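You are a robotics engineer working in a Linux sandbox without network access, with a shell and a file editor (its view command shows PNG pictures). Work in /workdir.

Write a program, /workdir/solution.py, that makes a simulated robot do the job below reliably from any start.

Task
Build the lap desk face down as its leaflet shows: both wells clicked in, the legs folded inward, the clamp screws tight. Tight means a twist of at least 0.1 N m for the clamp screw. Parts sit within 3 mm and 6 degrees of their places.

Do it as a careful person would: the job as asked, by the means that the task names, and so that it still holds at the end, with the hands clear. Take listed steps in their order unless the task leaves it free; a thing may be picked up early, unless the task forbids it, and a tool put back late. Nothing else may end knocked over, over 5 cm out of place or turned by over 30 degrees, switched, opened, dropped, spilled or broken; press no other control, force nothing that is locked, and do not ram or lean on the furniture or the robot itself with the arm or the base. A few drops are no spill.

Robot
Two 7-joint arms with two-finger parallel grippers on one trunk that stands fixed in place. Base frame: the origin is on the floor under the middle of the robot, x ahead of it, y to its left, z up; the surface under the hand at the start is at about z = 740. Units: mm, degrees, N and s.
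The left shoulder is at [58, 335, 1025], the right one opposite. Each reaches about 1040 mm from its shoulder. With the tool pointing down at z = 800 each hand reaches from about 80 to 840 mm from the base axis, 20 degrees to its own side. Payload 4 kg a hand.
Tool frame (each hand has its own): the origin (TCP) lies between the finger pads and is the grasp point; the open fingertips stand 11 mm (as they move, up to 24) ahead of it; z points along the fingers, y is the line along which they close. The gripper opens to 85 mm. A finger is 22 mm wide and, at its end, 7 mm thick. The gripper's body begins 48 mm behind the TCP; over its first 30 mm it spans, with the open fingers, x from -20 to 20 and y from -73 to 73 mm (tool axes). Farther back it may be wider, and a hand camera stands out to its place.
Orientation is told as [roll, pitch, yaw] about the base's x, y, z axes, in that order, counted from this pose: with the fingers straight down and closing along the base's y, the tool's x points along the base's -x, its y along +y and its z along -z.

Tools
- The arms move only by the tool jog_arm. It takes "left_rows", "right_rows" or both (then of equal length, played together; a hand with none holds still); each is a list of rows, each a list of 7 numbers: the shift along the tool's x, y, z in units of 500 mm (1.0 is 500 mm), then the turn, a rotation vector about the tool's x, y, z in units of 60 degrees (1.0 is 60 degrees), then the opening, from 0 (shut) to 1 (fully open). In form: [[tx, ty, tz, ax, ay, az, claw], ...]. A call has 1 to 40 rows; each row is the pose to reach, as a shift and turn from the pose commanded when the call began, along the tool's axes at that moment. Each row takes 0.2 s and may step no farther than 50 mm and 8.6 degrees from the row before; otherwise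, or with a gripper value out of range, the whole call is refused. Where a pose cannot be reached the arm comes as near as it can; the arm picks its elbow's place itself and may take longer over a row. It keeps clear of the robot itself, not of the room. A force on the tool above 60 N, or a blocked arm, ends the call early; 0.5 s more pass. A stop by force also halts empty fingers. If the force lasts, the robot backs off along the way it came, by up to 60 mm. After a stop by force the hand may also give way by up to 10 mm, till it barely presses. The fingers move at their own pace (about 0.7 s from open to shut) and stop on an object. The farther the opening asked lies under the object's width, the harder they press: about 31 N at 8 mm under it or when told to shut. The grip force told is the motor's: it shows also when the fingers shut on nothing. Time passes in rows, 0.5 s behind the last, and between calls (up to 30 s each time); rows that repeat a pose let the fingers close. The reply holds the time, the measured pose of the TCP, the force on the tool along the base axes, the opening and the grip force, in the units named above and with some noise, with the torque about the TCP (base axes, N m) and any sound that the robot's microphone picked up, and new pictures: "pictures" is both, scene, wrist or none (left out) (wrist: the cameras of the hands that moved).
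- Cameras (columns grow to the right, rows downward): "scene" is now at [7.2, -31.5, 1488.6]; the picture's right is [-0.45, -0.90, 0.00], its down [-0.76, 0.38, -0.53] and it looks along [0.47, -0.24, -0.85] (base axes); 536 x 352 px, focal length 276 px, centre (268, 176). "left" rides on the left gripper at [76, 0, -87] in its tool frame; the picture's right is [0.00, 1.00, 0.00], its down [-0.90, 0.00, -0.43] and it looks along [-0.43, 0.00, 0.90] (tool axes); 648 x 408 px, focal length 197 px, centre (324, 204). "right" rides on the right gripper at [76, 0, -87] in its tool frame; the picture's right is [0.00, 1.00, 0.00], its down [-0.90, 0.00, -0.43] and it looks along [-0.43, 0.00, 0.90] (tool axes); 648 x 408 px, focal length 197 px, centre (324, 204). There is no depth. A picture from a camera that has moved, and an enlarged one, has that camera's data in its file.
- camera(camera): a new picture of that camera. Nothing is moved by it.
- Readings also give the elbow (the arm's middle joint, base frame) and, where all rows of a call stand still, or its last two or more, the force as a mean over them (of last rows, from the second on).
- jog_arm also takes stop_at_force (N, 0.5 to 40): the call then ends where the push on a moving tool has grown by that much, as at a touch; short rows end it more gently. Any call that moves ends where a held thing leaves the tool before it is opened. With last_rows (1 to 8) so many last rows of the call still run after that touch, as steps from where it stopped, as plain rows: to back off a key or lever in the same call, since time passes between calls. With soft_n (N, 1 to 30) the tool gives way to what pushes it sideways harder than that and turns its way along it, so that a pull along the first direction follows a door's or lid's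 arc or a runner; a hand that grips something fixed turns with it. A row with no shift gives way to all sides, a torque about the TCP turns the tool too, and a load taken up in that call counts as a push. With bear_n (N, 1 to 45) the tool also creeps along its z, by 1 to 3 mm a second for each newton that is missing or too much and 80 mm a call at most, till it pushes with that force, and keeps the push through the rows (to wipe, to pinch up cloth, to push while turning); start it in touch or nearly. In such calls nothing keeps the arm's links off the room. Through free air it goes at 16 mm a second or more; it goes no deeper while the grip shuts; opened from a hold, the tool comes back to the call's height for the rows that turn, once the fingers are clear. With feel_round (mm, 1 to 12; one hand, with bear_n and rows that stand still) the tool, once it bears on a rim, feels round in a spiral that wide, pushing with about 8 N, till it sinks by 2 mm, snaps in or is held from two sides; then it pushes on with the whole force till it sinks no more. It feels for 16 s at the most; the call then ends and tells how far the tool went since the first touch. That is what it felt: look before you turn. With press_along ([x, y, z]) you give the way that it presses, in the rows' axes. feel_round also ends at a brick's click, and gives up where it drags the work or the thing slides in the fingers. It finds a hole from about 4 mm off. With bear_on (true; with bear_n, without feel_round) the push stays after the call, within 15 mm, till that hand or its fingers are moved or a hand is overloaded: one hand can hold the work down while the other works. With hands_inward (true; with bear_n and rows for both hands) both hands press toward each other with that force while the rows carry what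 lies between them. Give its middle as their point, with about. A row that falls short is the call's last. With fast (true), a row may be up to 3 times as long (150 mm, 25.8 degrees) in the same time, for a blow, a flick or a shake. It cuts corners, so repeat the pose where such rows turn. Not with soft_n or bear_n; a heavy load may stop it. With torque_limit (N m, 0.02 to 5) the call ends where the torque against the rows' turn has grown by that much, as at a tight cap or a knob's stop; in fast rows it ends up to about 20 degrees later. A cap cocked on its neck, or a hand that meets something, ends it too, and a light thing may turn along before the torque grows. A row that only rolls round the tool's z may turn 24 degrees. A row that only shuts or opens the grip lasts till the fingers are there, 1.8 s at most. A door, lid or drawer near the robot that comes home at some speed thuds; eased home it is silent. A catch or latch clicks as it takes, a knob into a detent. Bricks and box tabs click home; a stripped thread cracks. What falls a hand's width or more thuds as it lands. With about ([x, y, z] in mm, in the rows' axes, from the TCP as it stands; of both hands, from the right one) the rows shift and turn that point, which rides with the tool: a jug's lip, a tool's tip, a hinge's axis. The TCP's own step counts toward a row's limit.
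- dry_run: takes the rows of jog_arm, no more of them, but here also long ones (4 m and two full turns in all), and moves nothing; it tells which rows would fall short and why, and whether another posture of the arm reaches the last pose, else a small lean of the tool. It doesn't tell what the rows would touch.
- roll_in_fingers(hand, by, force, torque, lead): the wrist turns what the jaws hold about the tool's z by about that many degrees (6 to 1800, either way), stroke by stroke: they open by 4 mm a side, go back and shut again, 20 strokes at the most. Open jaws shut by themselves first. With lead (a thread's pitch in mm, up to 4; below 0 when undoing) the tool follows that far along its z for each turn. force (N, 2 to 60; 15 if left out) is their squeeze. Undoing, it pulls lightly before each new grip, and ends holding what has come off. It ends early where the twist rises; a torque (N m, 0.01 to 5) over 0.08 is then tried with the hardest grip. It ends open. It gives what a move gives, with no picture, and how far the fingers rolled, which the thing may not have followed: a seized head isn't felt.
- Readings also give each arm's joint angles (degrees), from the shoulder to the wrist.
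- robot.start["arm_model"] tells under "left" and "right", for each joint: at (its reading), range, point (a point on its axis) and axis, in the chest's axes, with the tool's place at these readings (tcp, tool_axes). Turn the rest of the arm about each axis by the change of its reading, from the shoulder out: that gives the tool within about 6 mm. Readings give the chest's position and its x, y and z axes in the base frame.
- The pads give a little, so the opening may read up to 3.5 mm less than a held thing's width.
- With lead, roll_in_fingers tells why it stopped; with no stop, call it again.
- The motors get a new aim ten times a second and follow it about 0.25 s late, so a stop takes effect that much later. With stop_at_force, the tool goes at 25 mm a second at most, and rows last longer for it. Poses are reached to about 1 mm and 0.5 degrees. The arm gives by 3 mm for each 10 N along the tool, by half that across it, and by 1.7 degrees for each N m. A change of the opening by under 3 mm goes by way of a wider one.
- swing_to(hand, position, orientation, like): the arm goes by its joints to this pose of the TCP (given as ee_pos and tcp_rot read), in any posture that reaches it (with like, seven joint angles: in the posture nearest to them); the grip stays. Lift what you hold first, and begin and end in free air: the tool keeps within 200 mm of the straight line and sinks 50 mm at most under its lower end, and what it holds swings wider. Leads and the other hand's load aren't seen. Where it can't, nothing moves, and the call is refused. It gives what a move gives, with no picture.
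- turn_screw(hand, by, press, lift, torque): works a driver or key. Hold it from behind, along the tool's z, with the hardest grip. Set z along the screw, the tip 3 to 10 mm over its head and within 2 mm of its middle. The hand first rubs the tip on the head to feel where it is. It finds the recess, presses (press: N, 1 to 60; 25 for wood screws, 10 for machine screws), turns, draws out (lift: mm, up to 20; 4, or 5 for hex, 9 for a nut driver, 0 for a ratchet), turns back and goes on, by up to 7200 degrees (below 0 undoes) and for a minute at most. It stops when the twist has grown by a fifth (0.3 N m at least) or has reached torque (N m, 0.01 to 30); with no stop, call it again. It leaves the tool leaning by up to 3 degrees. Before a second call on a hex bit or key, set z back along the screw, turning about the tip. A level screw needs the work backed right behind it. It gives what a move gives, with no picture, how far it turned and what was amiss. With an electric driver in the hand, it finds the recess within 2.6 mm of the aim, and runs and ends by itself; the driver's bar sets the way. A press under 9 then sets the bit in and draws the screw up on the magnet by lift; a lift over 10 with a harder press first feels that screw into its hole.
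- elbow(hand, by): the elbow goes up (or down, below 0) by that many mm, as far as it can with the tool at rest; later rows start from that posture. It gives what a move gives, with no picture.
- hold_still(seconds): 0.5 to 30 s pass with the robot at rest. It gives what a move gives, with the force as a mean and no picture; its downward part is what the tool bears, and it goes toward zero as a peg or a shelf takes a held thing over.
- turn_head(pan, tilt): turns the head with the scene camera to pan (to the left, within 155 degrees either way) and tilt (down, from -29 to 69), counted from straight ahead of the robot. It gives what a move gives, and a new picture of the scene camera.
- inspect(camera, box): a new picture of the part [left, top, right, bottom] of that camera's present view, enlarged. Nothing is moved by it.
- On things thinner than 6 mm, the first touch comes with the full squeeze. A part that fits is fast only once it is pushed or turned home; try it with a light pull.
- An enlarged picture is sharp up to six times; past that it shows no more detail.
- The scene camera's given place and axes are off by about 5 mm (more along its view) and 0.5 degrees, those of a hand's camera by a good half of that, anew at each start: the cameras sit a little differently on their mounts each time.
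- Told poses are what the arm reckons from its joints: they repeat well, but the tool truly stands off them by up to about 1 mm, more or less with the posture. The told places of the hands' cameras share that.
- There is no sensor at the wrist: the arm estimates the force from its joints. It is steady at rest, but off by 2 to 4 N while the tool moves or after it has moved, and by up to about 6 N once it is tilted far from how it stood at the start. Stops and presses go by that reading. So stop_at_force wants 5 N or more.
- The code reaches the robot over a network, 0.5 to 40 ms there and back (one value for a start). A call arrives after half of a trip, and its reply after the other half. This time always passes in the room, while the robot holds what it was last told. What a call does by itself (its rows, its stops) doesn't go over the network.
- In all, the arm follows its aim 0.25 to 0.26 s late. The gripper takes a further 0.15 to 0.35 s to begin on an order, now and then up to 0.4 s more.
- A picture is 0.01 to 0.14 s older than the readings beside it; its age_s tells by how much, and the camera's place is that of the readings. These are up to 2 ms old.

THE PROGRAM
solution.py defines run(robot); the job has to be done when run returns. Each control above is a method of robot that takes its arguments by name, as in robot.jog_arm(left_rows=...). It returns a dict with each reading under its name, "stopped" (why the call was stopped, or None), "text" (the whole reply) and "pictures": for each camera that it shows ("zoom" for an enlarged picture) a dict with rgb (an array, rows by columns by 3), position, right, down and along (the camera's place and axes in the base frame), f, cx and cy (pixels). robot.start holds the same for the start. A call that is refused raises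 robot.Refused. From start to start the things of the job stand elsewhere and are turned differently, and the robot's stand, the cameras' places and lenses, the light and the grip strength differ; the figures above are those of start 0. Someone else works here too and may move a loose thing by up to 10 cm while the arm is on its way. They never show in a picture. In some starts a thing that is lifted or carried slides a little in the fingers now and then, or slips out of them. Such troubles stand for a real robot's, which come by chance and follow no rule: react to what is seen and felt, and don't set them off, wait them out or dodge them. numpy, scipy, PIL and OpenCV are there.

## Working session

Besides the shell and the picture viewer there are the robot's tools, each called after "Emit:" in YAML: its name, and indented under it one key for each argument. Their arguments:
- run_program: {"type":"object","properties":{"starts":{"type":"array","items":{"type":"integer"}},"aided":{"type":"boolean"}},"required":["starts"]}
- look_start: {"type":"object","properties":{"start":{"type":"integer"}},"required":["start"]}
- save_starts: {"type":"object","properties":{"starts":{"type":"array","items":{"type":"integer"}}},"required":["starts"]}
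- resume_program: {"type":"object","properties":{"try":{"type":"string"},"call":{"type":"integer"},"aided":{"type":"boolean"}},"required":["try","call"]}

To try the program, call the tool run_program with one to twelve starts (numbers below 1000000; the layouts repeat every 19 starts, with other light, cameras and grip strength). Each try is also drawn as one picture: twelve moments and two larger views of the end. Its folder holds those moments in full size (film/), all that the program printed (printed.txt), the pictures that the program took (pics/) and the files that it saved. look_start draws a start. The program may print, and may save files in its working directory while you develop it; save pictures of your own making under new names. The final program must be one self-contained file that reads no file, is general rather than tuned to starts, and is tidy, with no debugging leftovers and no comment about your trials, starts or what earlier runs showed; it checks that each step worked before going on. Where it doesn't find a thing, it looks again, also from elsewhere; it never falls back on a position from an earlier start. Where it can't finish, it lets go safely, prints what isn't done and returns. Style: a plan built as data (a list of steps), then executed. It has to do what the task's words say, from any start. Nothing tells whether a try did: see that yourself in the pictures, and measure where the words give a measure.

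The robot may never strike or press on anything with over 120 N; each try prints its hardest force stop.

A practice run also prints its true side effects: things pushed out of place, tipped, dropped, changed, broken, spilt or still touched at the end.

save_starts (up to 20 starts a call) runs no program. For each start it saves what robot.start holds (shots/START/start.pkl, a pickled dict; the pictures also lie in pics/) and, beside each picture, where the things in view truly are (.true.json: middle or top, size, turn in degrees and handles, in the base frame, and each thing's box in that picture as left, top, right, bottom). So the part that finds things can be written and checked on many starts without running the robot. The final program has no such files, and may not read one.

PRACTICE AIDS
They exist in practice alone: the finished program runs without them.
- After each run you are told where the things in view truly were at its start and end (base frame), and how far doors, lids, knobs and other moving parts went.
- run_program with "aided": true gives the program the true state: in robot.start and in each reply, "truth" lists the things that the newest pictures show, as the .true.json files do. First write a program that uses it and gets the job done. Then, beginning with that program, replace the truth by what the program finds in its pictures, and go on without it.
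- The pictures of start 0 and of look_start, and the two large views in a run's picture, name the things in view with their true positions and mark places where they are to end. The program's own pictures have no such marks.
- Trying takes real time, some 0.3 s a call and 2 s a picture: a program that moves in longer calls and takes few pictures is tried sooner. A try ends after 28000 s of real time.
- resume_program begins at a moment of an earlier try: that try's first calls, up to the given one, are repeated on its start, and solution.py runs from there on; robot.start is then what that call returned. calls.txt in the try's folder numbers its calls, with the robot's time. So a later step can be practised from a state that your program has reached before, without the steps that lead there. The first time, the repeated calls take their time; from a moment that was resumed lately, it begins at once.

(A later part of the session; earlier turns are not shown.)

Emit:
run_program:
  starts: [0,1,2,3,4,5,6,7,8,9,13,15]
  aided: true

```text
start 0: the program ran to its end; ended at 838 s after 451 calls; force stops 0; side effects: none; picture: runs/033_start0/film.png
truly, at the start (base frame, mm): desk board middle [336.0, -109.0, 755.0], turned -94.0 degrees; folding leg middle [335.0, -434.0, 745.0], turned -115.0 degrees; folding leg middle [612.0, -414.0, 745.0], turned -103.0 degrees; leg clamp middle [389.0, 153.0, 744.0], turned 158.0 degrees; leg clamp middle [522.0, -94.0, 744.0], turned -7.0 degrees; leg clamp middle [507.0, 103.0, 744.0], turned 104.0 degrees; leg clamp middle [611.0, 143.0, 744.0], turned -54.0 degrees; clamp screw middle [465.0, 117.0, 751.0], turned 125.0 degrees; clamp screw middle [663.0, -279.0, 751.0], turned -66.0 degrees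; clamp screw middle [503.0, 0.0, 751.0], turned 69.0 degrees; clamp screw middle [627.0, -212.0, 751.0], turned 61.0 degrees; pen well middle [535.0, -247.0, 753.0], turned 98.0 degrees; crayon well middle [536.0, -169.0, 752.0], turned -85.0 degrees; bangle middle [525.0, 250.0, 747.0], turned 130.0 degrees; bangle middle [520.0, 345.0, 747.0], turned -150.0 degrees; bangle middle [620.0, 250.0, 747.0], turned -173.0 degrees
truly, at the end (base frame, mm): desk board middle [336.0, -109.0, 755.0], turned -94.0 degrees; folding leg middle [341.0, -29.0, 757.0], turned -94.0 degrees; folding leg middle [330.0, -189.0, 757.0], turned 87.0 degrees; leg clamp middle [292.0, 34.0, 767.0], turned -94.0 degrees; leg clamp middle [275.0, -246.0, 767.0], turned 86.0 degrees; leg clamp middle [396.0, 28.0, 767.0], turned 87.0 degrees; leg clamp middle [379.0, -117.0, 762.0], turned -94.0 degrees; clamp screw middle [627.0, -212.0, 751.0], turned 61.0 degrees; pen well middle [331.0, -187.0, 757.0], turned -81.0 degrees; crayon well middle [341.0, -31.0, 756.0], turned 86.0 degrees; bangle middle [520.0, 345.0, 747.0], turned -150.0 degrees; bangle middle [525.0, 250.0, 747.0], turned 130.0 degrees
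fit pen well: dropped on purpose
fit leg 1: dropped on purpose
fit clamp 2: dropped on purpose
fit clamp 3: dropped on purpose
fit clamp 4: the clamp is not where it was
fit clamp 4: the clamp is not where it was
fit clamp 4: the clamp is not where it was
fit clamp 4: the clamp is not where it was
fit clamp 4: the clamp is not where it was
fit clamp 4: the left hand did not get there: too far
fit clamp 4: the clamp is not where it was
fit clamp 4: the clamp is not where it was
Not done: fit clamp 4, put in screw 1, tighten screw 1, put in screw 2, tighten screw 2, put in screw 3, tighten screw 3, put in screw 4, tighten screw 4
sim 838 real 937 cpu 118

start 1: the program did not end by itself; ended at 220 s after 115 calls; force stops 0; side effects: none; picture: runs/033_start1/film.png
truly, at the start (base frame, mm): desk board middle [332.0, -60.0, 755.0], turned -92.0 degrees; folding leg middle [312.0, -347.0, 745.0], turned -81.0 degrees; folding leg middle [568.0, -359.0, 745.0], turned -79.0 degrees; leg clamp middle [477.0, 76.0, 744.0], turned -98.0 degrees; leg clamp middle [366.0, 140.0, 744.0], turned 1.0 degrees; leg clamp middle [498.0, -9.0, 744.0], turned 27.0 degrees; leg clamp middle [521.0, -77.0, 744.0], turned -170.0 degrees; clamp screw middle [569.0, 197.0, 751.0], turned 87.0 degrees; clamp screw middle [612.0, -99.0, 751.0], turned -65.0 degrees; clamp screw middle [503.0, 204.0, 751.0], turned 24.0 degrees; clamp screw middle [638.0, -248.0, 751.0], turned -19.0 degrees; pen well middle [527.0, -168.0, 753.0], turned -102.0 degrees; crayon well middle [621.0, -178.0, 752.0], turned -4.0 degrees; bangle middle [525.0, 300.0, 747.0], turned 130.0 degrees; screw holder middle [570.0, 50.0, 746.0], turned -90.0 degrees; assembly screwdriver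 middle [647.0, 50.0, 755.0], turned -92.0 degrees
truly, at the end (base frame, mm): desk board middle [332.0, -60.0, 755.0], turned -92.0 degrees; folding leg middle [312.0, -347.0, 745.0], turned -81.0 degrees; folding leg middle [568.0, -359.0, 745.0], turned -79.0 degrees; leg clamp middle [477.0, 76.0, 744.0], turned -98.0 degrees; leg clamp middle [366.0, 140.0, 744.0], turned 1.0 degrees; leg clamp middle [498.0, -9.0, 744.0], turned 27.0 degrees; leg clamp middle [521.0, -77.0, 744.0], turned -170.0 degrees; clamp screw middle [612.0, -99.0, 751.0], turned -65.0 degrees; clamp screw middle [638.0, -248.0, 751.0], turned -19.0 degrees; pen well middle [525.0, -234.0, 753.0], turned -4.0 degrees; crayon well middle [621.0, -178.0, 752.0], turned -4.0 degrees; bangle middle [520.0, 395.0, 747.0], turned -150.0 degrees; bangle middle [525.0, 300.0, 747.0], turned 130.0 degrees
fit pen well: dropped on purpose
fit pen well: the fingers did not get the pen well
fit pen well: the pen well is not where it was

start 2: the program ran to its end; ended at 1420 s after 796 calls; force stops 0; side effects: none; picture: runs/033_start2/film.png
truly, at the start (base frame, mm): desk board middle [395.0, -67.0, 755.0], turned -86.0 degrees; folding leg middle [371.0, -367.0, 745.0], turned -17.0 degrees; folding leg middle [646.0, -328.0, 745.0], turned -102.0 degrees; leg clamp middle [509.0, 207.0, 744.0], turned 163.0 degrees; leg clamp middle [556.0, -63.0, 744.0], turned -3.0 degrees; leg clamp middle [452.0, 193.0, 744.0], turned -83.0 degrees; leg clamp middle [633.0, -148.0, 744.0], turned -98.0 degrees; clamp screw middle [487.0, 139.0, 751.0], turned -144.0 degrees; clamp screw middle [586.0, -134.0, 751.0], turned -74.0 degrees; clamp screw middle [540.0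, -133.0, 751.0], turned 105.0 degrees; clamp screw middle [574.0, 155.0, 751.0], turned -174.0 degrees; pen well middle [571.0, -200.0, 753.0], turned -89.0 degrees; crayon well middle [712.0, -138.0, 752.0], turned 79.0 degrees; bangle middle [575.0, 300.0, 747.0], turned 130.0 degrees; screw holder middle [620.0, 50.0, 746.0], turned -90.0 degrees; bangle middle [670.0, 300.0, 747.0], turned -173.0 degrees
truly, at the end (base frame, mm): desk board middle [393.0, -48.0, 755.0], turned -86.0 degrees; folding leg middle [399.0, -128.0, 757.0], turned 94.0 degrees; folding leg middle [386.0, 32.0, 757.0], turned -86.0 degrees; leg clamp middle [434.0, 95.0, 767.0], turned -86.0 degrees; leg clamp middle [331.0, 87.0, 767.0], turned 94.0 degrees; leg clamp middle [350.0, -192.0, 767.0], turned -86.0 degrees; leg clamp middle [454.0, -184.0, 767.0], turned -86.0 degrees; clamp screw middle [456.0, -197.0, 771.0], turned -157.0 degrees; clamp screw middle [330.0, 100.0, 771.0], turned 20.0 degrees; pen well middle [398.0, -126.0, 757.0], turned -174.0 degrees; crayon well middle [387.0, 30.0, 756.0], turned 94.0 degrees; bangle middle [570.0, 395.0, 747.0], turned -150.0 degrees; bangle middle [575.0, 300.0, 747.0], turned 130.0 degrees
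fit crayon well: dropped on purpose
fit crayon well: something is in the way of the crayon well
fit crayon well: the fingers did not get the crayon well
fit crayon well: the fingers did not get the crayon well
fit crayon well: no crayon well is in sight and within reach
fit leg 1: dropped on purpose
fit clamp 1: dropped on purpose
fit clamp 1: the fingers did not get the clamp
fit clamp 2: dropped on purpose
fit clamp 2: the fingers did not get the clamp
fit clamp 3: dropped on purpose
put in screw 1: dropped on purpose
put in screw 4: the screw is not where it was
put in screw 4: the screw is not where it was
put in screw 4: the screw is not where it was
put in screw 4: the screw is not where it was
put in screw 4: the screw is not where it was
put in screw 4: the screw is not where it was
put in screw 4: the screw is not where it was
put in screw 4: the screw is not where it was
Not done: put in screw 4, tighten screw 4
sim 1420 real 1471 cpu 218

start 3: the program ran to its end; ended at 1287 s after 745 calls; force stops 0; side effects: none; picture: runs/033_start3/film.png
truly, at the start (base frame, mm): desk board middle [388.0, -45.0, 755.0], turned -95.0 degrees; folding leg middle [378.0, -321.0, 745.0], turned -88.0 degrees; folding leg middle [600.0, -388.0, 745.0], turned -136.0 degrees; leg clamp middle [552.0, 67.0, 744.0], turned -37.0 degrees; leg clamp middle [704.0, -116.0, 744.0], turned -155.0 degrees; leg clamp middle [691.0, -240.0, 744.0], turned 106.0 degrees; leg clamp middle [479.0, 226.0, 744.0], turned 164.0 degrees; clamp screw middle [659.0, -59.0, 751.0], turned -45.0 degrees; clamp screw middle [535.0, 128.0, 751.0], turned 50.0 degrees; clamp screw middle [617.0, -161.0, 751.0], turned -71.0 degrees; clamp screw middle [553.0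, 202.0, 751.0], turned 69.0 degrees; pen well middle [564.0, -205.0, 753.0], turned 84.0 degrees; crayon well middle [603.0, -111.0, 752.0], turned -101.0 degrees; bangle middle [575.0, 300.0, 747.0], turned 130.0 degrees; bangle middle [570.0, 395.0, 747.0], turned -150.0 degrees; bangle middle [670.0, 300.0, 747.0], turned -173.0 degrees
truly, at the end (base frame, mm): desk board middle [387.0, -44.0, 755.0], turned -95.0 degrees; folding leg middle [394.0, 36.0, 757.0], turned -95.0 degrees; folding leg middle [381.0, -125.0, 757.0], turned 85.0 degrees; leg clamp middle [451.0, 91.0, 767.0], turned 85.0 degrees; leg clamp middle [427.0, -188.0, 767.0], turned 86.0 degrees; leg clamp middle [324.0, -180.0, 767.0], turned -95.0 degrees; leg clamp middle [347.0, 100.0, 767.0], turned -95.0 degrees; clamp screw middle [405.0, -147.0, 756.0], turned 164.0 degrees; clamp screw middle [348.0, 112.0, 771.0], turned -45.0 degrees; clamp screw middle [322.0, -192.0, 771.0], turned -165.0 degrees; pen well middle [381.0, -122.0, 757.0], turned -10.0 degrees; crayon well middle [394.0, 33.0, 756.0], turned 85.0 degrees; bangle middle [570.0, 395.0, 747.0], turned -150.0 degrees; bangle middle [575.0, 300.0, 747.0], turned 130.0 degrees
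fit clamp 3: dropped on purpose
fit clamp 4: something is in the way of the clamp
fit clamp 4: something is in the way of the clamp
fit clamp 4: something is in the way of the clamp
fit clamp 4: something is in the way of the clamp
fit clamp 4: something is in the way of the clamp
fit clamp 4: something is in the way of the clamp
put in screw 3: dropped on purpose
put in screw 4: the screw is not where it was
put in screw 4: something is in the way of the screw
put in screw 4: something is in the way of the screw
put in screw 4: something is in the way of the screw
put in screw 4: something is in the way of the screw
put in screw 4: something is in the way of the screw
put in screw 4: something is in the way of the screw
put in screw 4: something is in the way of the screw
Not done: put in screw 4, tighten screw 4
sim 1287 real 1322 cpu 156

start 4: the program ran to its end; ended at 384 s after 228 calls; force stops 0; side effects: none; picture: runs/033_start4/film.png
truly, at the start (base frame, mm): desk board middle [444.0, -87.0, 755.0], turned -94.0 degrees; folding leg middle [444.0, -391.0, 745.0], turned -12.0 degrees; folding leg middle [685.0, -284.0, 745.0], turned -7.0 degrees; leg clamp middle [460.0, 171.0, 744.0], turned 47.0 degrees; leg clamp middle [606.0, 38.0, 744.0], turned 160.0 degrees; leg clamp middle [679.0, 208.0, 744.0], turned 174.0 degrees; leg clamp middle [615.0, -21.0, 744.0], turned 6.0 degrees; clamp screw middle [544.0, 152.0, 751.0], turned 139.0 degrees; clamp screw middle [643.0, 145.0, 751.0], turned 99.0 degrees; clamp screw middle [679.0, -66.0, 751.0], turned 154.0 degrees; clamp screw middle [569.0, 212.0, 751.0], turned 39.0 degrees; pen well middle [730.0, -138.0, 753.0], turned -8.0 degrees; crayon well middle [633.0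, -128.0, 752.0], turned 57.0 degrees; bangle middle [625.0, 300.0, 747.0], turned 130.0 degrees; screw holder middle [670.0, 50.0, 746.0], turned -90.0 degrees; bangle middle [620.0, 395.0, 747.0], turned -150.0 degrees
truly, at the end (base frame, mm): desk board middle [444.0, -87.0, 755.0], turned -94.0 degrees; folding leg middle [452.0, -249.0, 763.0], turned -42.0 degrees; folding leg middle [450.0, -7.0, 757.0], turned -94.0 degrees; leg clamp middle [460.0, 171.0, 744.0], turned 47.0 degrees; leg clamp middle [606.0, 38.0, 744.0], turned 160.0 degrees; leg clamp middle [679.0, 208.0, 744.0], turned 174.0 degrees; leg clamp middle [615.0, -21.0, 744.0], turned 6.0 degrees; clamp screw middle [643.0, 145.0, 751.0], turned 99.0 degrees; clamp screw middle [679.0, -66.0, 751.0], turned 154.0 degrees; pen well middle [439.0, -165.0, 757.0], turned -102.0 degrees; crayon well middle [450.0, -9.0, 756.0], turned -94.0 degrees
fit leg 1: dropped on purpose
fit leg 2: no leg is in sight and within reach
fit leg 2: no leg is in sight and within reach
fit leg 2: no leg is in sight and within reach
fit leg 2: no leg is in sight and within reach
fit leg 2: no leg is in sight and within reach
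fit leg 2: no leg is in sight and within reach
fit leg 2: no leg is in sight and within reach
fit leg 2: no leg is in sight and within reach
Not done: fit leg 2, fit clamp 1, fit clamp 2, fit clamp 3, fit clamp 4, put in screw 1, tighten screw 1, put in screw 2, tighten screw 2, put in screw 3, tighten screw 3, put in screw 4, tighten screw 4
sim 383 real 516 cpu 81

start 5: the program ran to its end; ended at 1273 s after 721 calls; force stops 0; side effects: none; picture: runs/033_start5/film.png
truly, at the start (base frame, mm): desk board middle [356.0, -44.0, 755.0], turned -90.0 degrees; folding leg middle [323.0, -337.0, 745.0], turned -105.0 degrees; folding leg middle [605.0, -357.0, 745.0], turned -80.0 degrees; leg clamp middle [410.0, 186.0, 744.0], turned -119.0 degrees; leg clamp middle [517.0, -13.0, 744.0], turned -178.0 degrees; leg clamp middle [679.0, 167.0, 744.0], turned 172.0 degrees; leg clamp middle [498.0, 52.0, 744.0], turned -106.0 degrees; clamp screw middle [614.0, -143.0, 751.0], turned -45.0 degrees; clamp screw middle [494.0, -145.0, 751.0], turned -49.0 degrees; clamp screw middle [520.0, 143.0, 751.0], turned 162.0 degrees; clamp screw middle [593.0, -58.0, 751.0], turned -30.0 degrees; pen well middle [548.0, -192.0, 753.0], turned 96.0 degrees; crayon well middle [665.0, -196.0, 752.0], turned 12.0 degrees; bangle middle [525.0, 300.0, 747.0], turned 130.0 degrees; bangle middle [520.0, 395.0, 747.0], turned -150.0 degrees; bangle middle [620.0, 300.0, 747.0], turned -173.0 degrees
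truly, at the end (base frame, mm): desk board middle [356.0, -44.0, 755.0], turned -90.0 degrees; folding leg middle [356.0, 36.0, 757.0], turned -90.0 degrees; folding leg middle [356.0, -124.0, 757.0], turned 90.0 degrees; leg clamp middle [304.0, 97.0, 767.0], turned 90.0 degrees; leg clamp middle [304.0, -183.0, 767.0], turned 90.0 degrees; leg clamp middle [408.0, -184.0, 767.0], turned -91.0 degrees; leg clamp middle [408.0, 97.0, 767.0], turned 90.0 degrees; clamp screw middle [304.0, -196.0, 771.0], turned 166.0 degrees; clamp screw middle [325.0, -141.0, 756.0], turned -115.0 degrees; clamp screw middle [304.0, 109.0, 771.0], turned -121.0 degrees; pen well middle [356.0, -122.0, 757.0], turned 6.0 degrees; crayon well middle [356.0, 35.0, 752.0], turned -90.0 degrees; bangle middle [520.0, 395.0, 747.0], turned -150.0 degrees; bangle middle [525.0, 300.0, 747.0], turned 130.0 degrees
fit crayon well: dropped on purpose
fit crayon well: the crayon well is not where it was
fit crayon well: the fingers did not get the crayon well
fit crayon well: the crayon well is not where it was
fit crayon well: the fingers did not get the crayon well
fit crayon well: the fingers did not get the crayon well
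fit clamp 4: dropped on purpose
put in screw 1: dropped on purpose
put in screw 3: dropped on purpose
put in screw 4: something is in the way of the screw
put in screw 4: the screw is not where it was
put in screw 4: something is in the way of the screw
put in screw 4: something is in the way of the screw
put in screw 4: something is in the way of the screw
put in screw 4: something is in the way of the screw
put in screw 4: the screw is not where it was
put in screw 4: something is in the way of the screw
Not done: put in screw 4, tighten screw 4
sim 1273 real 1241 cpu 170

start 6: the program ran to its end; ended at 883 s after 481 calls; force stops 0; side effects: ld screw3 is still touched; picture: runs/033_start6/film.png
truly, at the start (base frame, mm): desk board middle [385.0, -98.0, 755.0], turned -94.0 degrees; folding leg middle [357.0, -420.0, 745.0], turned 2.0 degrees; folding leg middle [644.0, -388.0, 745.0], turned 100.0 degrees; leg clamp middle [759.0, 62.0, 744.0], turned -5.0 degrees; leg clamp middle [560.0, 40.0, 744.0], turned 29.0 degrees; leg clamp middle [638.0, 126.0, 744.0], turned -36.0 degrees; leg clamp middle [549.0, -115.0, 744.0], turned -109.0 degrees; clamp screw middle [463.0, 107.0, 751.0], turned 155.0 degrees; clamp screw middle [377.0, -296.0, 751.0], turned 0.0 degrees; clamp screw middle [644.0, -146.0, 751.0], turned -88.0 degrees; clamp screw middle [636.0, -102.0, 751.0], turned -124.0 degrees; pen well middle [570.0, -207.0, 753.0], turned 100.0 degrees; crayon well middle [477.0, -447.0, 752.0], turned 165.0 degrees; bangle middle [575.0, 250.0, 747.0], turned 130.0 degrees; screw holder middle [620.0, 0.0, 746.0], turned -90.0 degrees; bangle middle [670.0, 250.0, 747.0], turned -173.0 degrees
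truly, at the end (base frame, mm): desk board middle [385.0, -98.0, 755.0], turned -94.0 degrees; folding leg middle [380.0, -178.0, 757.0], turned 86.0 degrees; folding leg middle [390.0, -17.0, 757.0], turned -94.0 degrees; leg clamp middle [323.0, -234.0, 767.0], turned -94.0 degrees; leg clamp middle [446.0, 39.0, 767.0], turned -94.0 degrees; leg clamp middle [342.0, 45.0, 767.0], turned 86.0 degrees; leg clamp middle [427.0, -241.0, 767.0], turned 86.0 degrees; clamp screw middle [343.0, 58.0, 771.0], turned 62.0 degrees; clamp screw middle [447.0, 51.0, 771.0], turned 178.0 degrees; clamp screw middle [611.0, -72.0, 791.0], turned -164.0 degrees; pen well middle [380.0, -175.0, 757.0], turned -1.0 degrees; crayon well middle [390.0, -20.0, 756.0], turned 86.0 degrees; screw holder middle [620.0, 3.0, 746.0], turned -90.0 degrees; assembly screwdriver middle [694.0, -54.0, 755.0], turned -86.0 degrees; lap desk leaflet middle [886.0, -259.0, 873.0], turned -82.0 degrees; bangle middle [575.0, 250.0, 747.0], turned 130.0 degrees
fit pen well: dropped on purpose
fit crayon well: dropped on purpose
fit crayon well: the crayon well is not where it was
fit leg 2: leg 2 does not sit right
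fit clamp 1: dropped on purpose
fit clamp 3: dropped on purpose
put in screw 2: dropped on purpose
put in screw 3: dropped on purpose
     ~^^^^^^^^^^^^^^^
  File "solution.py", line 1194, in fit
    self.set_down(seat)
    ~~~~~~~~~~~~~^^^^^^
  File "solution.py", line 1404, in g
    try: r = f(self, *a, **k)
             ~^^^^^^^^^^^^^^^
  File "solution.py", line 1135, in set_down
    arm, load, goal = self.arm, self.arm.load, self.free_spot(seat)
                                               ~~~~~~~~~~~~~~^^^^^^
  File "solution.py", line 1404, in g
    try: r = f(self, *a, **k)
             ~^^^^^^^^^^^^^^^
  File "solution.py", line 1122, in free_spot
    spots = [T for T in spots if terrain.bare(apply(T, under))]
                                 ^^^^^^^^^^^^
AttributeError: 'Terrain' object has no attribute 'bare'

sim 883 real 975 cpu 88

start 7: the program ran to its end; ended at 1123 s after 603 calls; force stops 0; side effects: none; picture: runs/033_start7/film.png
truly, at the start (base frame, mm): desk board middle [344.0, -26.0, 755.0], turned -91.0 degrees; folding leg middle [334.0, -359.0, 745.0], turned -162.0 degrees; folding leg middle [549.0, -385.0, 745.0], turned -45.0 degrees; leg clamp middle [517.0, 91.0, 744.0], turned 9.0 degrees; leg clamp middle [512.0, -13.0, 744.0], turned 132.0 degrees; leg clamp middle [644.0, 176.0, 744.0], turned 2.0 degrees; leg clamp middle [587.0, -211.0, 744.0], turned -19.0 degrees; clamp screw middle [467.0, 235.0, 751.0], turned -81.0 degrees; clamp screw middle [647.0, -136.0, 751.0], turned -36.0 degrees; clamp screw middle [530.0, 187.0, 751.0], turned -162.0 degrees; clamp screw middle [493.0, 32.0, 751.0], turned -52.0 degrees; pen well middle [510.0, -230.0, 753.0], turned -81.0 degrees; crayon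 well middle [541.0, -124.0, 752.0], turned -89.0 degrees; bangle middle [525.0, 300.0, 747.0], turned 130.0 degrees; lap desk leaflet middle [803.0, -183.0, 873.0], turned -83.0 degrees; bangle middle [620.0, 300.0, 747.0], turned -173.0 degrees
truly, at the end (base frame, mm): desk board middle [345.0, -18.0, 755.0], turned -89.0 degrees; folding leg middle [344.0, 62.0, 757.0], turned -89.0 degrees; folding leg middle [346.0, -99.0, 757.0], turned 91.0 degrees; leg clamp middle [291.0, 121.0, 767.0], turned 91.0 degrees; leg clamp middle [399.0, -157.0, 767.0], turned 90.0 degrees; leg clamp middle [395.0, 122.0, 767.0], turned 91.0 degrees; leg clamp middle [294.0, -159.0, 767.0], turned 91.0 degrees; clamp screw middle [291.0, 134.0, 771.0], turned -171.0 degrees; clamp screw middle [295.0, -172.0, 771.0], turned -125.0 degrees; clamp screw middle [391.0, -147.0, 782.0], turned -167.0 degrees; pen well middle [346.0, -96.0, 757.0], turned -170.0 degrees; crayon well middle [344.0, 60.0, 756.0], turned 91.0 degrees; bangle middle [520.0, 395.0, 747.0], turned -150.0 degrees; bangle middle [525.0, 300.0, 747.0], turned 130.0 degrees
fit crayon well: the crayon well is not where it was
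fit clamp 2: dropped on purpose
fit clamp 2: the fingers did not get the clamp
fit clamp 3: dropped on purpose
put in screw 3: dropped on purpose
put in screw 4: dropped on purpose
put in screw 4: the screw is not where it was
put in screw 4: no screw is in sight and within reach
put in screw 4: the screw is not where it was
put in screw 4: the screw is not where it was
put in screw 4: the screw is not where it was
put in screw 4: the screw is not where it was
put in screw 4: the screw is not where it was
Not done: put in screw 4, tighten screw 4
sim 1123 real 1144 cpu 124

start 8: the program ran to its end; ended at 839 s after 457 calls; force stops 0; side effects: none; picture: runs/033_start8/film.png
truly, at the start (base frame, mm): desk board middle [350.0, -74.0, 755.0], turned -93.0 degrees; folding leg middle [335.0, -352.0, 745.0], turned -102.0 degrees; folding leg middle [547.0, -404.0, 745.0], turned -85.0 degrees; leg clamp middle [560.0, 167.0, 744.0], turned 56.0 degrees; leg clamp middle [648.0, -141.0, 744.0], turned -104.0 degrees; leg clamp middle [567.0, -48.0, 744.0], turned 28.0 degrees; leg clamp middle [507.0, 77.0, 744.0], turned 123.0 degrees; clamp screw middle [399.0, 226.0, 751.0], turned -33.0 degrees; clamp screw middle [644.0, 156.0, 751.0], turned -63.0 degrees; clamp screw middle [580.0, -184.0, 751.0], turned 111.0 degrees; clamp screw middle [464.0, 213.0, 751.0], turned -84.0 degrees; pen well middle [563.0, -250.0, 753.0], turned -39.0 degrees; crayon well middle [561.0, -120.0, 752.0], turned -79.0 degrees; bangle middle [525.0, 300.0, 747.0], turned 130.0 degrees; screw holder middle [570.0, 50.0, 746.0], turned -90.0 degrees; bangle middle [620.0, 300.0, 747.0], turned -173.0 degrees
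truly, at the end (base frame, mm): desk board middle [350.0, -74.0, 755.0], turned -93.0 degrees; folding leg middle [346.0, -154.0, 757.0], turned 87.0 degrees; folding leg middle [355.0, 6.0, 757.0], turned -94.0 degrees; leg clamp middle [290.0, -211.0, 767.0], turned 87.0 degrees; leg clamp middle [394.0, -217.0, 767.0], turned -93.0 degrees; leg clamp middle [410.0, 62.0, 767.0], turned -93.0 degrees; leg clamp middle [306.0, 68.0, 767.0], turned -93.0 degrees; clamp screw middle [307.0, 82.0, 771.0], turned -128.0 degrees; clamp screw middle [289.0, -223.0, 771.0], turned -156.0 degrees; clamp screw middle [393.0, -229.0, 771.0], turned 18.0 degrees; clamp screw middle [411.0, 75.0, 771.0], turned -178.0 degrees; pen well middle [345.0, -152.0, 757.0], turned 143.0 degrees; crayon well middle [355.0, 4.0, 756.0], turned -93.0 degrees; bangle middle [520.0, 395.0, 747.0], turned -150.0 degrees; bangle middle [525.0, 300.0, 747.0], turned 130.0 degrees
fit pen well: dropped on purpose
fit crayon well: dropped on purpose
fit leg 2: the leg is not where it was
fit leg 2: dropped on purpose
fit clamp 1: dropped on purpose
fit clamp 4: dropped on purpose
sim 839 real 857 cpu 74

start 9: the program did not end by itself; ended at 78 s after 44 calls; force stops 0; side effects: none; picture: runs/033_start9/film.png
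truly, at the start (base frame, mm): desk board middle [387.0, -99.0, 755.0], turned -91.0 degrees; folding leg middle [360.0, -364.0, 745.0], turned -86.0 degrees; folding leg middle [567.0, -431.0, 745.0], turned -83.0 degrees; leg clamp middle [698.0, 134.0, 744.0], turned -161.0 degrees; leg clamp middle [632.0, -209.0, 744.0], turned 9.0 degrees; leg clamp middle [508.0, 134.0, 744.0], turned -56.0 degrees; leg clamp middle [770.0, -148.0, 744.0], turned 163.0 degrees; clamp screw middle [529.0, -75.0, 751.0], turned -89.0 degrees; clamp screw middle [574.0, 180.0, 751.0], turned 86.0 degrees; clamp screw middle [528.0, 33.0, 751.0], turned 25.0 degrees; clamp screw middle [572.0, -56.0, 751.0], turned 17.0 degrees; pen well middle [605.0, -287.0, 753.0], turned 127.0 degrees; crayon well middle [588.0, -128.0, 752.0], turned 25.0 degrees; bangle middle [575.0, 250.0, 747.0], turned 130.0 degrees; bangle middle [570.0, 345.0, 747.0], turned -150.0 degrees; bangle middle [670.0, 250.0, 747.0], turned -173.0 degrees
truly, at the end (base frame, mm): desk board middle [387.0, -99.0, 755.0], turned -91.0 degrees; folding leg middle [360.0, -364.0, 745.0], turned -86.0 degrees; folding leg middle [567.0, -431.0, 745.0], turned -83.0 degrees; leg clamp middle [698.0, 134.0, 744.0], turned -161.0 degrees; leg clamp middle [632.0, -209.0, 744.0], turned 9.0 degrees; leg clamp middle [508.0, 134.0, 744.0], turned -56.0 degrees; leg clamp middle [770.0, -148.0, 744.0], turned 163.0 degrees; clamp screw middle [529.0, -75.0, 751.0], turned -89.0 degrees; clamp screw middle [574.0, 180.0, 751.0], turned 86.0 degrees; clamp screw middle [528.0, 33.0, 751.0], turned 25.0 degrees; clamp screw middle [572.0, -56.0, 751.0], turned 17.0 degrees; pen well middle [567.0, -268.0, 753.0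], turned 107.0 degrees; crayon well middle [588.0, -128.0, 752.0], turned 25.0 degrees; bangle middle [570.0, 345.0, 747.0], turned -150.0 degrees
fit pen well: dropped on purpose

start 13: the program ran to its end; ended at 393 s after 208 calls; force stops 0; side effects: bg roll1 was pushed out of place; picture: runs/033_start13/film.png
truly, at the start (base frame, mm): desk board middle [339.0, -55.0, 755.0], turned -90.0 degrees; folding leg middle [318.0, -370.0, 745.0], turned -101.0 degrees; folding leg middle [517.0, -372.0, 745.0], turned 173.0 degrees; leg clamp middle [503.0, -22.0, 744.0], turned 15.0 degrees; leg clamp middle [531.0, -156.0, 744.0], turned -167.0 degrees; leg clamp middle [396.0, 234.0, 744.0], turned 36.0 degrees; leg clamp middle [456.0, 205.0, 744.0], turned 58.0 degrees; clamp screw middle [502.0, 31.0, 751.0], turned 142.0 degrees; clamp screw middle [385.0, 191.0, 751.0], turned -164.0 degrees; clamp screw middle [548.0, -67.0, 751.0], turned -81.0 degrees; clamp screw middle [626.0, -285.0, 751.0], turned 88.0 degrees; pen well middle [532.0, -226.0, 753.0], turned 90.0 degrees; crayon well middle [627.0, -170.0, 752.0], turned -44.0 degrees; screw holder middle [570.0, 50.0, 746.0], turned -90.0 degrees; bangle middle [525.0, 300.0, 747.0], turned 130.0 degrees; bangle middle [620.0, 300.0, 747.0], turned -173.0 degrees
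truly, at the end (base frame, mm): desk board middle [339.0, -55.0, 755.0], turned -90.0 degrees; folding leg middle [318.0, -370.0, 745.0], turned -101.0 degrees; folding leg middle [517.0, -372.0, 745.0], turned 173.0 degrees; leg clamp middle [503.0, -22.0, 744.0], turned 15.0 degrees; leg clamp middle [531.0, -156.0, 744.0], turned -167.0 degrees; leg clamp middle [396.0, 234.0, 744.0], turned 36.0 degrees; leg clamp middle [456.0, 205.0, 744.0], turned 58.0 degrees; clamp screw middle [502.0, 31.0, 751.0], turned 142.0 degrees; clamp screw middle [385.0, 191.0, 751.0], turned -164.0 degrees; clamp screw middle [548.0, -67.0, 751.0], turned -81.0 degrees; pen well middle [419.0, -159.0, 771.0], turned 48.0 degrees; crayon well middle [627.0, -170.0, 752.0], turned -44.0 degrees; bangle middle [520.0, 395.0, 747.0], turned -150.0 degrees; bangle middle [525.0, 300.0, 747.0], turned 130.0 degrees
fit pen well: dropped on purpose
fit pen well: the fingers did not get the pen well
fit pen well: the pen well is not where it was
fit pen well: the pen well is not where it was
fit pen well: the pen well is not where it was
fit pen well: the pen well is not where it was
fit pen well: the pen well is not where it was
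fit pen well: the pen well is not where it was
Not done: fit pen well, fit crayon well, fit leg 1, fit leg 2, fit clamp 1, fit clamp 2, fit clamp 3, fit clamp 4, put in screw 1, tighten screw 1, put in screw 2, tighten screw 2, put in screw 3, tighten screw 3, put in screw 4, tighten screw 4
sim 393 real 525 cpu 83

start 15: the program did not end by itself; ended at 147 s after 82 calls; force stops 0; side effects: none; picture: runs/033_start15/film.png
truly, at the start (base frame, mm): desk board middle [452.0, -131.0, 755.0], turned -90.0 degrees; folding leg middle [476.0, -392.0, 745.0], turned -89.0 degrees; folding leg middle [702.0, -397.0, 745.0], turned -105.0 degrees; leg clamp middle [460.0, 106.0, 744.0], turned 100.0 degrees; leg clamp middle [662.0, 130.0, 744.0], turned -44.0 degrees; leg clamp middle [807.0, 66.0, 744.0], turned 95.0 degrees; leg clamp middle [664.0, -110.0, 744.0], turned -4.0 degrees; clamp screw middle [588.0, -105.0, 751.0], turned 91.0 degrees; clamp screw middle [506.0, 173.0, 751.0], turned 154.0 degrees; pen well middle [640.0, -251.0, 753.0], turned -153.0 degrees; crayon well middle [663.0, -168.0, 752.0], turned -93.0 degrees; bangle middle [625.0, 250.0, 747.0], turned 130.0 degrees; screw holder middle [670.0, 0.0, 746.0], turned -90.0 degrees; assembly screwdriver middle [728.0, -26.0, 755.0], turned -89.0 degrees
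truly, at the end (base frame, mm): desk board middle [452.0, -131.0, 755.0], turned -90.0 degrees; folding leg middle [476.0, -392.0, 745.0], turned -89.0 degrees; folding leg middle [702.0, -397.0, 745.0], turned -105.0 degrees; leg clamp middle [460.0, 106.0, 744.0], turned 100.0 degrees; leg clamp middle [662.0, 130.0, 744.0], turned -44.0 degrees; leg clamp middle [807.0, 66.0, 744.0], turned 95.0 degrees; leg clamp middle [664.0, -110.0, 744.0], turned -4.0 degrees; clamp screw middle [588.0, -105.0, 751.0], turned 91.0 degrees; clamp screw middle [764.0, -183.0, 751.0], turned 161.0 degrees; clamp screw middle [711.0, -219.0, 751.0], turned 168.0 degrees; pen well middle [452.0, -209.0, 757.0], turned 116.0 degrees; crayon well middle [494.0, -76.0, 764.0], turned 90.0 degrees
fit crayon well: dropped on purpose
fit crayon well: the crayon well is not where it was
```

```bash
cd /workdir; free -m; for s in 1 9 15; do ls runs/033_start$s | tr '\n' ' ' | cut -c1-400; echo; tail -3 runs/033_start$s/printed.txt; tail -3 runs/033_start$s/log.txt | cut -c1-150; tail -3 runs/033_start$s/calls.txt | cut -c1-150; done; dmesg 2>/dev/null | tail -5; cat /sys/fs/cgroup/memory.max /sys/fs/cgroup/memory.events 2>/dev/null
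```

```text
               total        used        free      shared  buff/cache   available
Mem:            3984         362        3204          13         653        3622
Swap:              0           0           0
calls.txt film film.png log.txt pics printed.txt see001.png see002.png see003.png see004.pkl see004.png see005.png see006.pkl see006.png see007.pkl see007.png see008.png see009.png see010.png see011.png see012.png see013.png see014.pkl see014.png solution.py survey1.jpg survey1.pkl survey2.jpg survey2.pkl survey3.jpg survey3.pkl survey3b.jpg survey3c.jpg 

fit pen well: dropped on purpose
fit pen well: the fingers did not get the pen well
fit pen well: the pen well is not where it was
 212.4 #106 == look_over_table
 217.4 #107    l swing   p[480.0, 365.1, 1180.1] r[0.1, 0.0, -90.1] F[0.6, 0.9, -0.2] T-0.04 g60.4/0.1 q3,7=3.1,-84.1 ey341
 218.6 #108    l jog_a 3x[0.0, 0.0, 0.0, -0.0, 0.0, -0.0, 60.0]  p[480.3, 364.7, 1179.6] r[0.0, 0.0, -90.2] F[0.1, 1.3, -0.1] T0.01 g60.4/0.1 q3,7=3.0
113 219.8 s inspect
114 219.8 s inspect
115 219.9 s inspect
calls.txt film film.png log.txt pics printed.txt see001.png see002.png see003.png see004.pkl see004.png solution.py survey1.jpg survey1.pkl 

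fit pen well: dropped on purpose
  69.3 #35 == look_over_table
  75.9 #36    r swing   p[480.3, -364.7, 1180.1] r[0.1, 0.2, -90.0] F[0.6, 1.4, -2.9] T-0.01 g0.0/21.3 q3,7=-0.2,94.9 ey-346
  77.0 #37    r jog_a 3x[0.0, 0.0, 0.0, -0.0, 0.0, -0.0, 0.0]  p[480.3, -364.7, 1179.8] r[0.1, 0.2, -90.1] F[1.0, 1.2, -2.7] T0.03 g0.0/21.3 q3,7=-0.2
42 78.2 s inspect
43 78.2 s inspect
44 78.2 s inspect
calls.txt film film.png log.txt pics printed.txt see001.png see002.png see003.png see004.pkl see004.png see005.pkl see005.png see006.png see007.png see008.pkl see008.png see009.pkl see009.png see010.png see011.pkl see011.png see012.pkl see012.png solution.py survey1.jpg survey1.pkl survey2.jpg survey2.pkl 

fit crayon well: dropped on purpose
fit crayon well: the crayon well is not where it was
 137.5 #73    r jog_a 4x[0.0, 0.0, 0.0, 0.0, 12.0, -0.0, 36.0]  p[437.1, -56.2, 825.9] r[0.0, -0.1, 179.9] F[2.3, -0.7, 0.7] T0.1 g36.0/0.1 q3,7=0.8,-
 144.8 #74    r swing   p[479.7, -365.1, 1180.2] r[0.2, 0.0, -90.2] F[1.7, -0.1, 0.3] T0.04 g36.0/0.0 q3,7=-1.9,94.3 ey-348
 145.9 #75    r jog_a 3x[0.0, 0.0, 0.0, -0.0, 0.0, -0.0, 36.0]  p[479.8, -364.9, 1179.9] r[0.1, 0.0, -90.2] F[1.6, -0.1, 0.7] T0.07 g36.0/0.1 q3,7=-1.
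80 147.0 s inspect
81 147.1 s inspect
82 147.1 s inspect
```

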